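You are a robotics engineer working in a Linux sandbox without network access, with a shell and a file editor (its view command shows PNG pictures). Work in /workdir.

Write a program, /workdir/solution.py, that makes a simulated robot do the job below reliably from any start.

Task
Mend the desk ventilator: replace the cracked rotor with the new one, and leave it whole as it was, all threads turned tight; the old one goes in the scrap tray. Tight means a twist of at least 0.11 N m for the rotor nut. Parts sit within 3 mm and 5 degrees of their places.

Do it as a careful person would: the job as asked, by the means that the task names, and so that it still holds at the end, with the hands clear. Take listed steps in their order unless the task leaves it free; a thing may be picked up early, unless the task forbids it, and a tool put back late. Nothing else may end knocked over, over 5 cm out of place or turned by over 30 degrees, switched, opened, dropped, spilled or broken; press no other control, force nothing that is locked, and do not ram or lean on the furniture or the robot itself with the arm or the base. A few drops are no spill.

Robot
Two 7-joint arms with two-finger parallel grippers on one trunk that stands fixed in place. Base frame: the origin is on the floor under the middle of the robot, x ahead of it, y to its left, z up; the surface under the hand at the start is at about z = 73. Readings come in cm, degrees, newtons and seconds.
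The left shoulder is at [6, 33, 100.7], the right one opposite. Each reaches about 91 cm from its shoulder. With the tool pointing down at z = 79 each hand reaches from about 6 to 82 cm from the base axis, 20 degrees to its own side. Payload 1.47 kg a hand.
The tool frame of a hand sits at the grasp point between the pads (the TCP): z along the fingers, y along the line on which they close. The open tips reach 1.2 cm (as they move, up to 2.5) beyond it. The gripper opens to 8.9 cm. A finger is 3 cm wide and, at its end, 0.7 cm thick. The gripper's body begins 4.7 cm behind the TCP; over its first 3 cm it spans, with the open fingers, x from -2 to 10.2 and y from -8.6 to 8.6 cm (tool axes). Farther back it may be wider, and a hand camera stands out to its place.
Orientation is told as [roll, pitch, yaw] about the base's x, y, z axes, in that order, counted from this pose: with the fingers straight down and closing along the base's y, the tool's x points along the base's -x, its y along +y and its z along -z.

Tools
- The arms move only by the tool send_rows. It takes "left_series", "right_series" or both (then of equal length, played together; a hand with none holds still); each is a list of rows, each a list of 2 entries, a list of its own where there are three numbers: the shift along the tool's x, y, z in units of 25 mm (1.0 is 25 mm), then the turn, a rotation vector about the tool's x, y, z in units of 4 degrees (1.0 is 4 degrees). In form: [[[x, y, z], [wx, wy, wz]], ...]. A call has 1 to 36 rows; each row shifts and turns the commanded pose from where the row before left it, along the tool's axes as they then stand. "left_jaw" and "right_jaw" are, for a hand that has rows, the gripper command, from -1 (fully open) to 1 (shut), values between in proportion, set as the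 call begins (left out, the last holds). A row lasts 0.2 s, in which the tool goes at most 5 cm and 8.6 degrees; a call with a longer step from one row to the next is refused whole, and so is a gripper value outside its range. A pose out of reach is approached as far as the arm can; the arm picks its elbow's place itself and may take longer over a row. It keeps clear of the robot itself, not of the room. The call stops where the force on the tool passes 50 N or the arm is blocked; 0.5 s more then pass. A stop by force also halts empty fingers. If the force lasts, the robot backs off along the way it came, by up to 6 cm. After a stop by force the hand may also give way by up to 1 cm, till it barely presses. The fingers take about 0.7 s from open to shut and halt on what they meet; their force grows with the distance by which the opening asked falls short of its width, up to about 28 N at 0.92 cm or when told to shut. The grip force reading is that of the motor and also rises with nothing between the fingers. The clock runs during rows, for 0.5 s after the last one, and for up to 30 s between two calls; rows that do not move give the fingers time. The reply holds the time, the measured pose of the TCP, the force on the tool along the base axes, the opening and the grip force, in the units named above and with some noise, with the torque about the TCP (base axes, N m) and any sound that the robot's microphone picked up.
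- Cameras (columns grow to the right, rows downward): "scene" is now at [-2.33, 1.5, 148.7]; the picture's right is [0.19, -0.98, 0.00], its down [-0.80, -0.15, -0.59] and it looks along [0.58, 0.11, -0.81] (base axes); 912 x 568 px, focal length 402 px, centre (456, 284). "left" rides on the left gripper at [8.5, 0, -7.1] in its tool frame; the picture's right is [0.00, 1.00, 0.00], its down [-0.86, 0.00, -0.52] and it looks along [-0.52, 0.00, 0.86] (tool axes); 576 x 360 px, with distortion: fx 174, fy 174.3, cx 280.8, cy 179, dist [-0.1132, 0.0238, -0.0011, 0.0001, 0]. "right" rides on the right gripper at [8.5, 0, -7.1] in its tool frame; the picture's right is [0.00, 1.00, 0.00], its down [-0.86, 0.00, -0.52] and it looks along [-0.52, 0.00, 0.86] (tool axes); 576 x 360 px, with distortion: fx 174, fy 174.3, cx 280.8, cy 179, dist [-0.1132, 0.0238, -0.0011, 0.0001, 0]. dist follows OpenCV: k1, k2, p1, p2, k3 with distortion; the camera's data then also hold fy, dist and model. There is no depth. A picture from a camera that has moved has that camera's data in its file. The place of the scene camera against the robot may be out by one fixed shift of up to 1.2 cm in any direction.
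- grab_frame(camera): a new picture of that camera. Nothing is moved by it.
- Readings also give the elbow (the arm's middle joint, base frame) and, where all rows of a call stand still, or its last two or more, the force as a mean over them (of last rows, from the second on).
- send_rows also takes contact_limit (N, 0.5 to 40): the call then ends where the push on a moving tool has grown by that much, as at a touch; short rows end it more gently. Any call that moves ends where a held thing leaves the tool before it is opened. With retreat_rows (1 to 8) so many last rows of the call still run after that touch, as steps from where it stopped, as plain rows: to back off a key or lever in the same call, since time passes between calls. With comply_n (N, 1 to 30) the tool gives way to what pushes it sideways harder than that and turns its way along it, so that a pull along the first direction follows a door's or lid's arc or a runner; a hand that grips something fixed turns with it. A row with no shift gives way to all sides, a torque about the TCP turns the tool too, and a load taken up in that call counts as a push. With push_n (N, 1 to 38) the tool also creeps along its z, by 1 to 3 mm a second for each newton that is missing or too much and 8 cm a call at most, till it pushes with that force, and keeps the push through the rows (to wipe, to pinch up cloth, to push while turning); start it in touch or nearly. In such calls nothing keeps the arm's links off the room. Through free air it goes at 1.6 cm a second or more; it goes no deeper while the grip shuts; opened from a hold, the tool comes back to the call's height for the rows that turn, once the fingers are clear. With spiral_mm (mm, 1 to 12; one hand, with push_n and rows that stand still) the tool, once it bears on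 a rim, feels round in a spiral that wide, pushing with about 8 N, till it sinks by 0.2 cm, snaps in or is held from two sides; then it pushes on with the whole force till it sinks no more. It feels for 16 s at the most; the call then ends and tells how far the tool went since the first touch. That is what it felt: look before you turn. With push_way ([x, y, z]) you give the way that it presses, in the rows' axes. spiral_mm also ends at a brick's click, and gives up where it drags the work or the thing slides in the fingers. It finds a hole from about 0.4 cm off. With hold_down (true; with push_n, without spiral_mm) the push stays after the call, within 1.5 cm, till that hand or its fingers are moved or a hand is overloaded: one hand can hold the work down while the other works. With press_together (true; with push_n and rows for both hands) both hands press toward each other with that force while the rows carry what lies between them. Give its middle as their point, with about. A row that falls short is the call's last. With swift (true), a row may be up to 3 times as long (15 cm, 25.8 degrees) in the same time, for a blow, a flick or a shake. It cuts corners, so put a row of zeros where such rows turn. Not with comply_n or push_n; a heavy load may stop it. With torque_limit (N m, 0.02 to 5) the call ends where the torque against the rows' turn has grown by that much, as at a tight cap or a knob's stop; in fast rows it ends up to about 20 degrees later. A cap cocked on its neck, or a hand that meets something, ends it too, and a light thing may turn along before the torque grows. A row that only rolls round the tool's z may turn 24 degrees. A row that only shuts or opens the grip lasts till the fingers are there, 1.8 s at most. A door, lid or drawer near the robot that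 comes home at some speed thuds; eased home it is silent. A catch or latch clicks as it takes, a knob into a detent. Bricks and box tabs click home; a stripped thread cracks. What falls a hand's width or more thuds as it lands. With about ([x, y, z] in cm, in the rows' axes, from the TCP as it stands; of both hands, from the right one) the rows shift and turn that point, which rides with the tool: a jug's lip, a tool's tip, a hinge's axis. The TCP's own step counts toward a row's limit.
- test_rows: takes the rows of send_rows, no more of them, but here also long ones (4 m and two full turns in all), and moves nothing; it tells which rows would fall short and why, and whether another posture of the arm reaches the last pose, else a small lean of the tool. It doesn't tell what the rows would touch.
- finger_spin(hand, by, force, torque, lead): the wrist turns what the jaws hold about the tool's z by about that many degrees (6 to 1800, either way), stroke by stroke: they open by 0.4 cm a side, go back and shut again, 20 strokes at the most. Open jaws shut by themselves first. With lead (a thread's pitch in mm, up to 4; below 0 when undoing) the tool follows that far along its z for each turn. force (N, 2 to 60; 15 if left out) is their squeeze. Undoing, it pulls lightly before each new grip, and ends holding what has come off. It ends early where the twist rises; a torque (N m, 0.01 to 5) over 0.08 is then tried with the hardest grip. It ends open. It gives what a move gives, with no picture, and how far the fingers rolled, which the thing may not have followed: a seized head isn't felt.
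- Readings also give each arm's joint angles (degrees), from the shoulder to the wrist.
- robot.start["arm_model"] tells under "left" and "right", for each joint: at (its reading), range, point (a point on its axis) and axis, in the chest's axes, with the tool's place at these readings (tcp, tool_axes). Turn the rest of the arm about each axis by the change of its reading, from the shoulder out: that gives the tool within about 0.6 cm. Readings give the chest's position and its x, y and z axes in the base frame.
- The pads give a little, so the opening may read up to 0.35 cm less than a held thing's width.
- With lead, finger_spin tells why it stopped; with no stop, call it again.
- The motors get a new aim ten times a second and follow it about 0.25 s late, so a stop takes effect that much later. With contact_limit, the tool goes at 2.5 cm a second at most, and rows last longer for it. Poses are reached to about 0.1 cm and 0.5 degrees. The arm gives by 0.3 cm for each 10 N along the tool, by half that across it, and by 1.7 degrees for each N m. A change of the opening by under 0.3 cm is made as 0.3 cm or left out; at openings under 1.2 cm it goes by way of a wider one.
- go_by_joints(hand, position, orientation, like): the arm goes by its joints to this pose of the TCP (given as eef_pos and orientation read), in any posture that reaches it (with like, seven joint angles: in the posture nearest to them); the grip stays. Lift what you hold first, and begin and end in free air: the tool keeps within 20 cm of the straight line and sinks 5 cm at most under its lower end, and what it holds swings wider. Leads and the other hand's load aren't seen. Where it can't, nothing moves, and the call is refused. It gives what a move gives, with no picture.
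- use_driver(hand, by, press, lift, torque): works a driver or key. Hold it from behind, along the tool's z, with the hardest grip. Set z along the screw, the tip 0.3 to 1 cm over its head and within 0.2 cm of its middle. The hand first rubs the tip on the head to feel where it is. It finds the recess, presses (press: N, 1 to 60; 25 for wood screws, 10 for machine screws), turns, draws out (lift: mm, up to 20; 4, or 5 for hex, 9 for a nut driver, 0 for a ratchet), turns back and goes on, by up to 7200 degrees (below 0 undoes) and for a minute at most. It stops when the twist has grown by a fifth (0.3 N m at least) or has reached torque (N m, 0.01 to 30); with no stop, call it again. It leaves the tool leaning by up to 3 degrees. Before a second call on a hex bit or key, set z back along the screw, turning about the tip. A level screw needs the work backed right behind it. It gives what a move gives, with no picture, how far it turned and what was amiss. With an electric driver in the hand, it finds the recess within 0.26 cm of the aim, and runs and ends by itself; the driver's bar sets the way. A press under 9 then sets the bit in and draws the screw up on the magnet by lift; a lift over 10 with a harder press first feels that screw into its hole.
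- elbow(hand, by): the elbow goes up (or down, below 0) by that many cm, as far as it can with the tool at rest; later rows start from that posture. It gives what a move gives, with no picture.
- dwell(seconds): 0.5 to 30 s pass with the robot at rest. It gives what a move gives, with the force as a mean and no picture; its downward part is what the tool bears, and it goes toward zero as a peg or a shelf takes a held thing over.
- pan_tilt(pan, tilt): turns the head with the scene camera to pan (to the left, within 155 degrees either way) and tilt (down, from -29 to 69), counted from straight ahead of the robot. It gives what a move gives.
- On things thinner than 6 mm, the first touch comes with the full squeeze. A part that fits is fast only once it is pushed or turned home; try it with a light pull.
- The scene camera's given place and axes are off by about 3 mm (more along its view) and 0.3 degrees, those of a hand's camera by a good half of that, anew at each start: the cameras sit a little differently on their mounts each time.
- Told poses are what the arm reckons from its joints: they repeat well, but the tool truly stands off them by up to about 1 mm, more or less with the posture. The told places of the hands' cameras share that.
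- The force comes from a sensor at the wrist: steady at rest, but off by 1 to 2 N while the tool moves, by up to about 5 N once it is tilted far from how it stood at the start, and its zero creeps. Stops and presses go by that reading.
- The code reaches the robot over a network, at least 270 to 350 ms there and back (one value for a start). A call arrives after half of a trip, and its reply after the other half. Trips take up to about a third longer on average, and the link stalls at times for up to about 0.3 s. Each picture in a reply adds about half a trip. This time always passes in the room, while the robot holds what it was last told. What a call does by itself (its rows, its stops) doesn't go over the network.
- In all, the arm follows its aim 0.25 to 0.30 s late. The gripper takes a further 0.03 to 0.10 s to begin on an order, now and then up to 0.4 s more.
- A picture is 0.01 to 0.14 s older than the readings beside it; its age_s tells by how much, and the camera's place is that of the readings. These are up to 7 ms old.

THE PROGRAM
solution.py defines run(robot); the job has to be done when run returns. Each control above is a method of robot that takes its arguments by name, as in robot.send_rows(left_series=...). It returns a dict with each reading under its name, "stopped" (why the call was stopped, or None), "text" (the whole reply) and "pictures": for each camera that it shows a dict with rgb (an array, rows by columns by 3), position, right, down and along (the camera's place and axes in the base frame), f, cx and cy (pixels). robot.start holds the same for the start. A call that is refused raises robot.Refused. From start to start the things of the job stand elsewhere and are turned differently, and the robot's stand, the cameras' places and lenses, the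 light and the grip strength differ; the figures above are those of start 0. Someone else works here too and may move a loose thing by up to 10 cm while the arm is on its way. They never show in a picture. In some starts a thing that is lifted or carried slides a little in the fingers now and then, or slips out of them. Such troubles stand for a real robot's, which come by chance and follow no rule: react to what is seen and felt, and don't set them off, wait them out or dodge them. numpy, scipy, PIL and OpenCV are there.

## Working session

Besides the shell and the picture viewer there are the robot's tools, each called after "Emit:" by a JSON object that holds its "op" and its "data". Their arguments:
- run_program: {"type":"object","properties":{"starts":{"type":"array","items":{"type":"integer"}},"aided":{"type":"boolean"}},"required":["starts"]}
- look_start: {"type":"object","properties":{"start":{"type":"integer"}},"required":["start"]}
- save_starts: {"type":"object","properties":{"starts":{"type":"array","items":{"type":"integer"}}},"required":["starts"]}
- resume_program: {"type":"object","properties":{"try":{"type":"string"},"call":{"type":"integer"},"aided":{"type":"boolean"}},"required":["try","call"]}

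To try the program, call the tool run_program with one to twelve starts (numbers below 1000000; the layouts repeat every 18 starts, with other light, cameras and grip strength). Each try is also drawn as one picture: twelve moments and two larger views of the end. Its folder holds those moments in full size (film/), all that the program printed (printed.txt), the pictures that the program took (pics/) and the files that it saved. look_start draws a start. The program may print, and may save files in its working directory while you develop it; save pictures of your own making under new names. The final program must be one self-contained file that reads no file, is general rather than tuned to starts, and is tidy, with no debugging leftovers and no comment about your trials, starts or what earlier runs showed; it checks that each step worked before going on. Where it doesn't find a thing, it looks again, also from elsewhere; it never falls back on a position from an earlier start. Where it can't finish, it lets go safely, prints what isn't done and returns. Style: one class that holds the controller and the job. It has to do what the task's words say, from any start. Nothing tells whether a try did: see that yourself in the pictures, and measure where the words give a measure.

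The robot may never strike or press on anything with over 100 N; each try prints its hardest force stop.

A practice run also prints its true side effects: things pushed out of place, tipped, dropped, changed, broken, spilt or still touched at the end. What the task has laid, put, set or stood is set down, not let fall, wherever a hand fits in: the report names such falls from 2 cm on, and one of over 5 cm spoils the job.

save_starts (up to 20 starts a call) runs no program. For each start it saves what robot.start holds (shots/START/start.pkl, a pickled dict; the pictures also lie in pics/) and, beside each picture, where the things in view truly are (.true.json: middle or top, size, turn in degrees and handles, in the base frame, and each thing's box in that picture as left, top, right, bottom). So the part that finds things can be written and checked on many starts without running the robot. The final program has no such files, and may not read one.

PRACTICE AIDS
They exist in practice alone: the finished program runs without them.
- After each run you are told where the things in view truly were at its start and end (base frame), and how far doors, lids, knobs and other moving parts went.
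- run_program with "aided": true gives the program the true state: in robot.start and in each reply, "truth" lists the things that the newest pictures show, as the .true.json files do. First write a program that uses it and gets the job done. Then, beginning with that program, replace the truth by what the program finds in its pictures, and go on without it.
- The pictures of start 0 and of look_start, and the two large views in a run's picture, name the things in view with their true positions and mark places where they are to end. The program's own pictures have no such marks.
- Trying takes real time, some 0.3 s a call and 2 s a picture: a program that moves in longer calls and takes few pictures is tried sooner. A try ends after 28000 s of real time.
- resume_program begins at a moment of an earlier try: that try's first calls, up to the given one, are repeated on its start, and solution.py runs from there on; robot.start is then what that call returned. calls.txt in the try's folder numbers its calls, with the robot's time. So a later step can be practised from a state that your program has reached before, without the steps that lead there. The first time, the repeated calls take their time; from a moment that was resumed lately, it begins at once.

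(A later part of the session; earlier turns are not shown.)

View /tmp/ends.png

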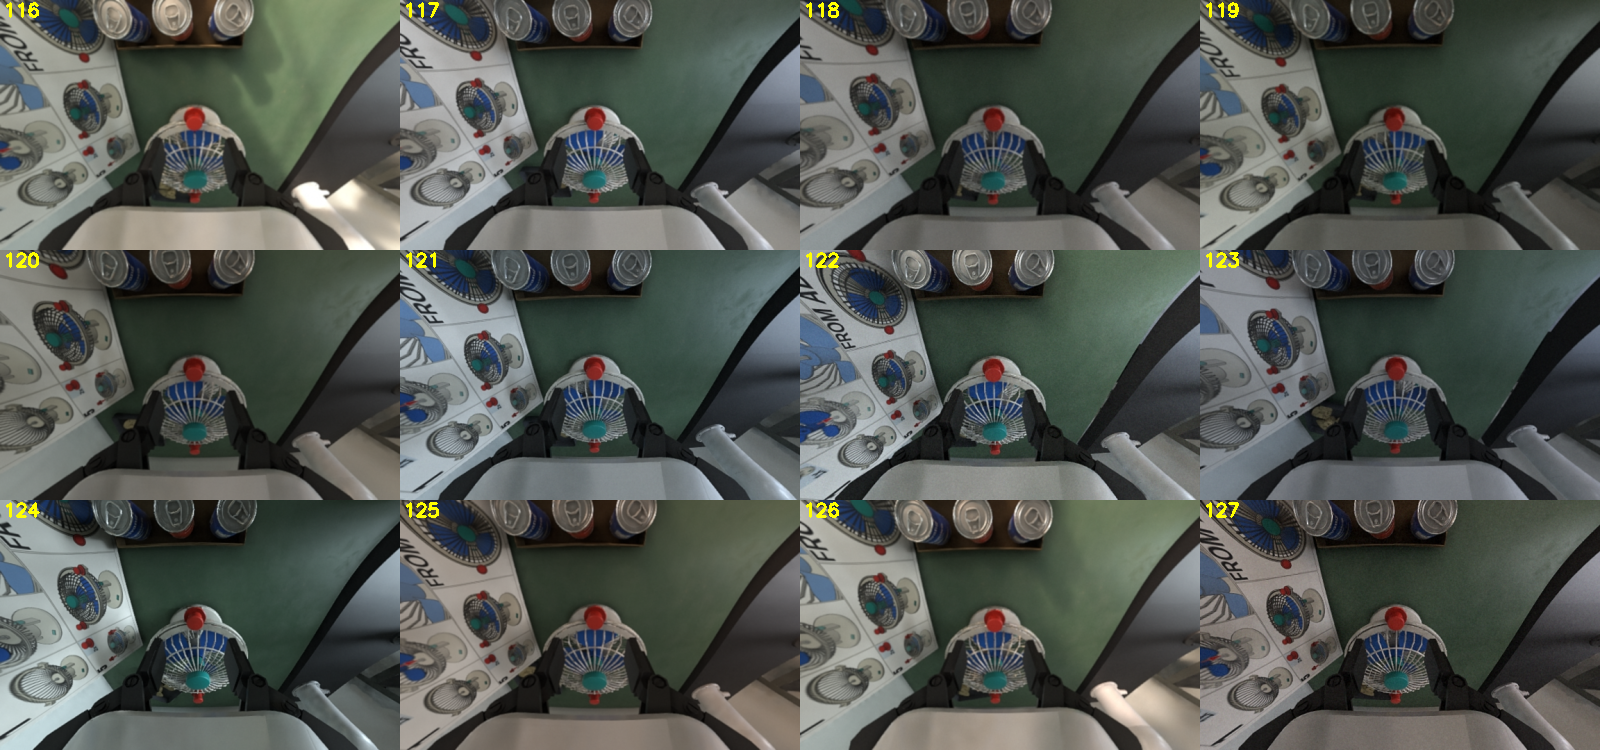

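View /workdir/runs/095_start125/film.png

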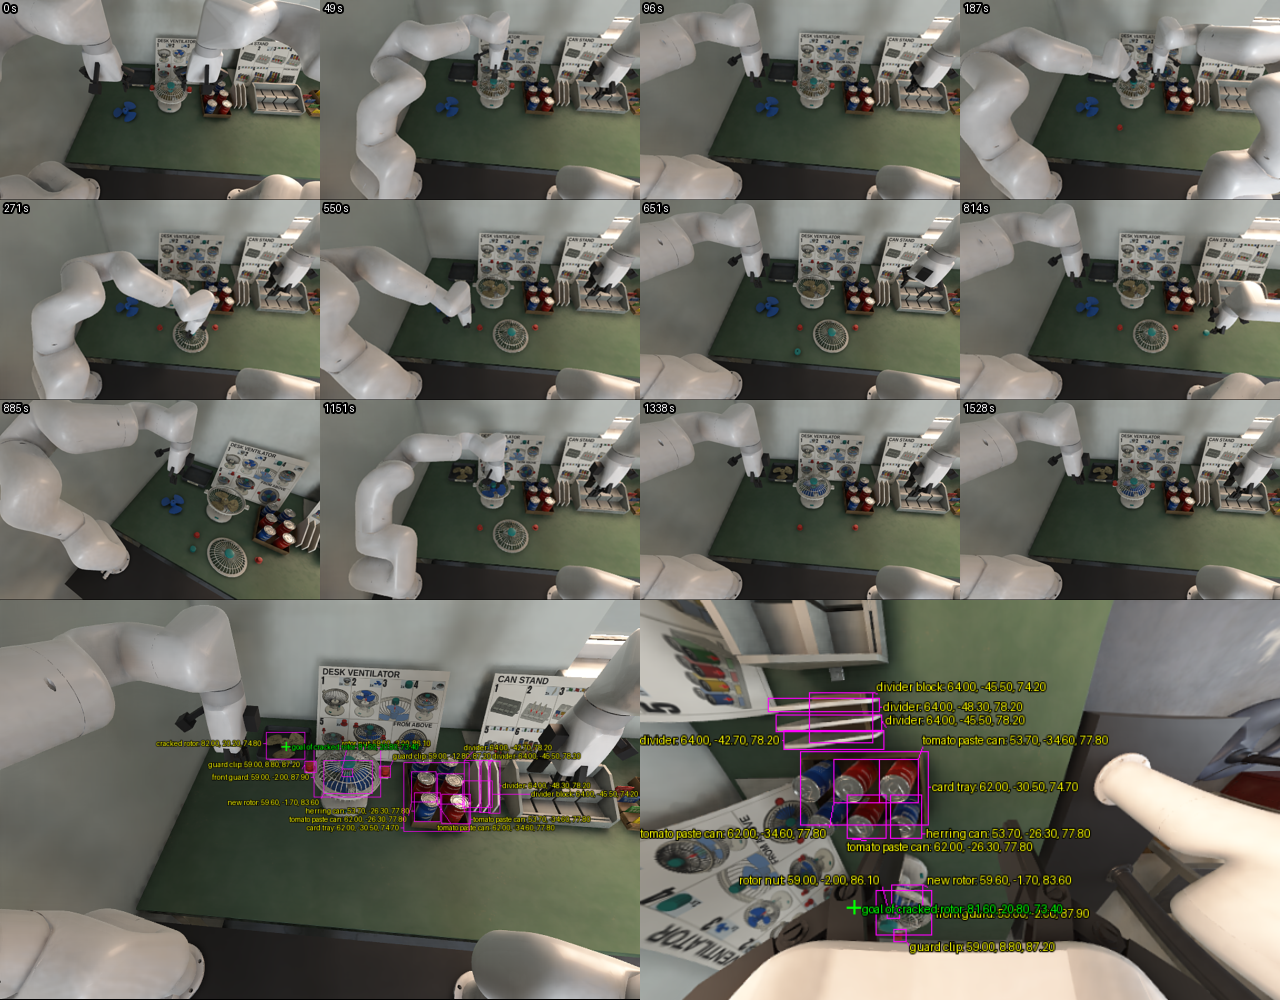

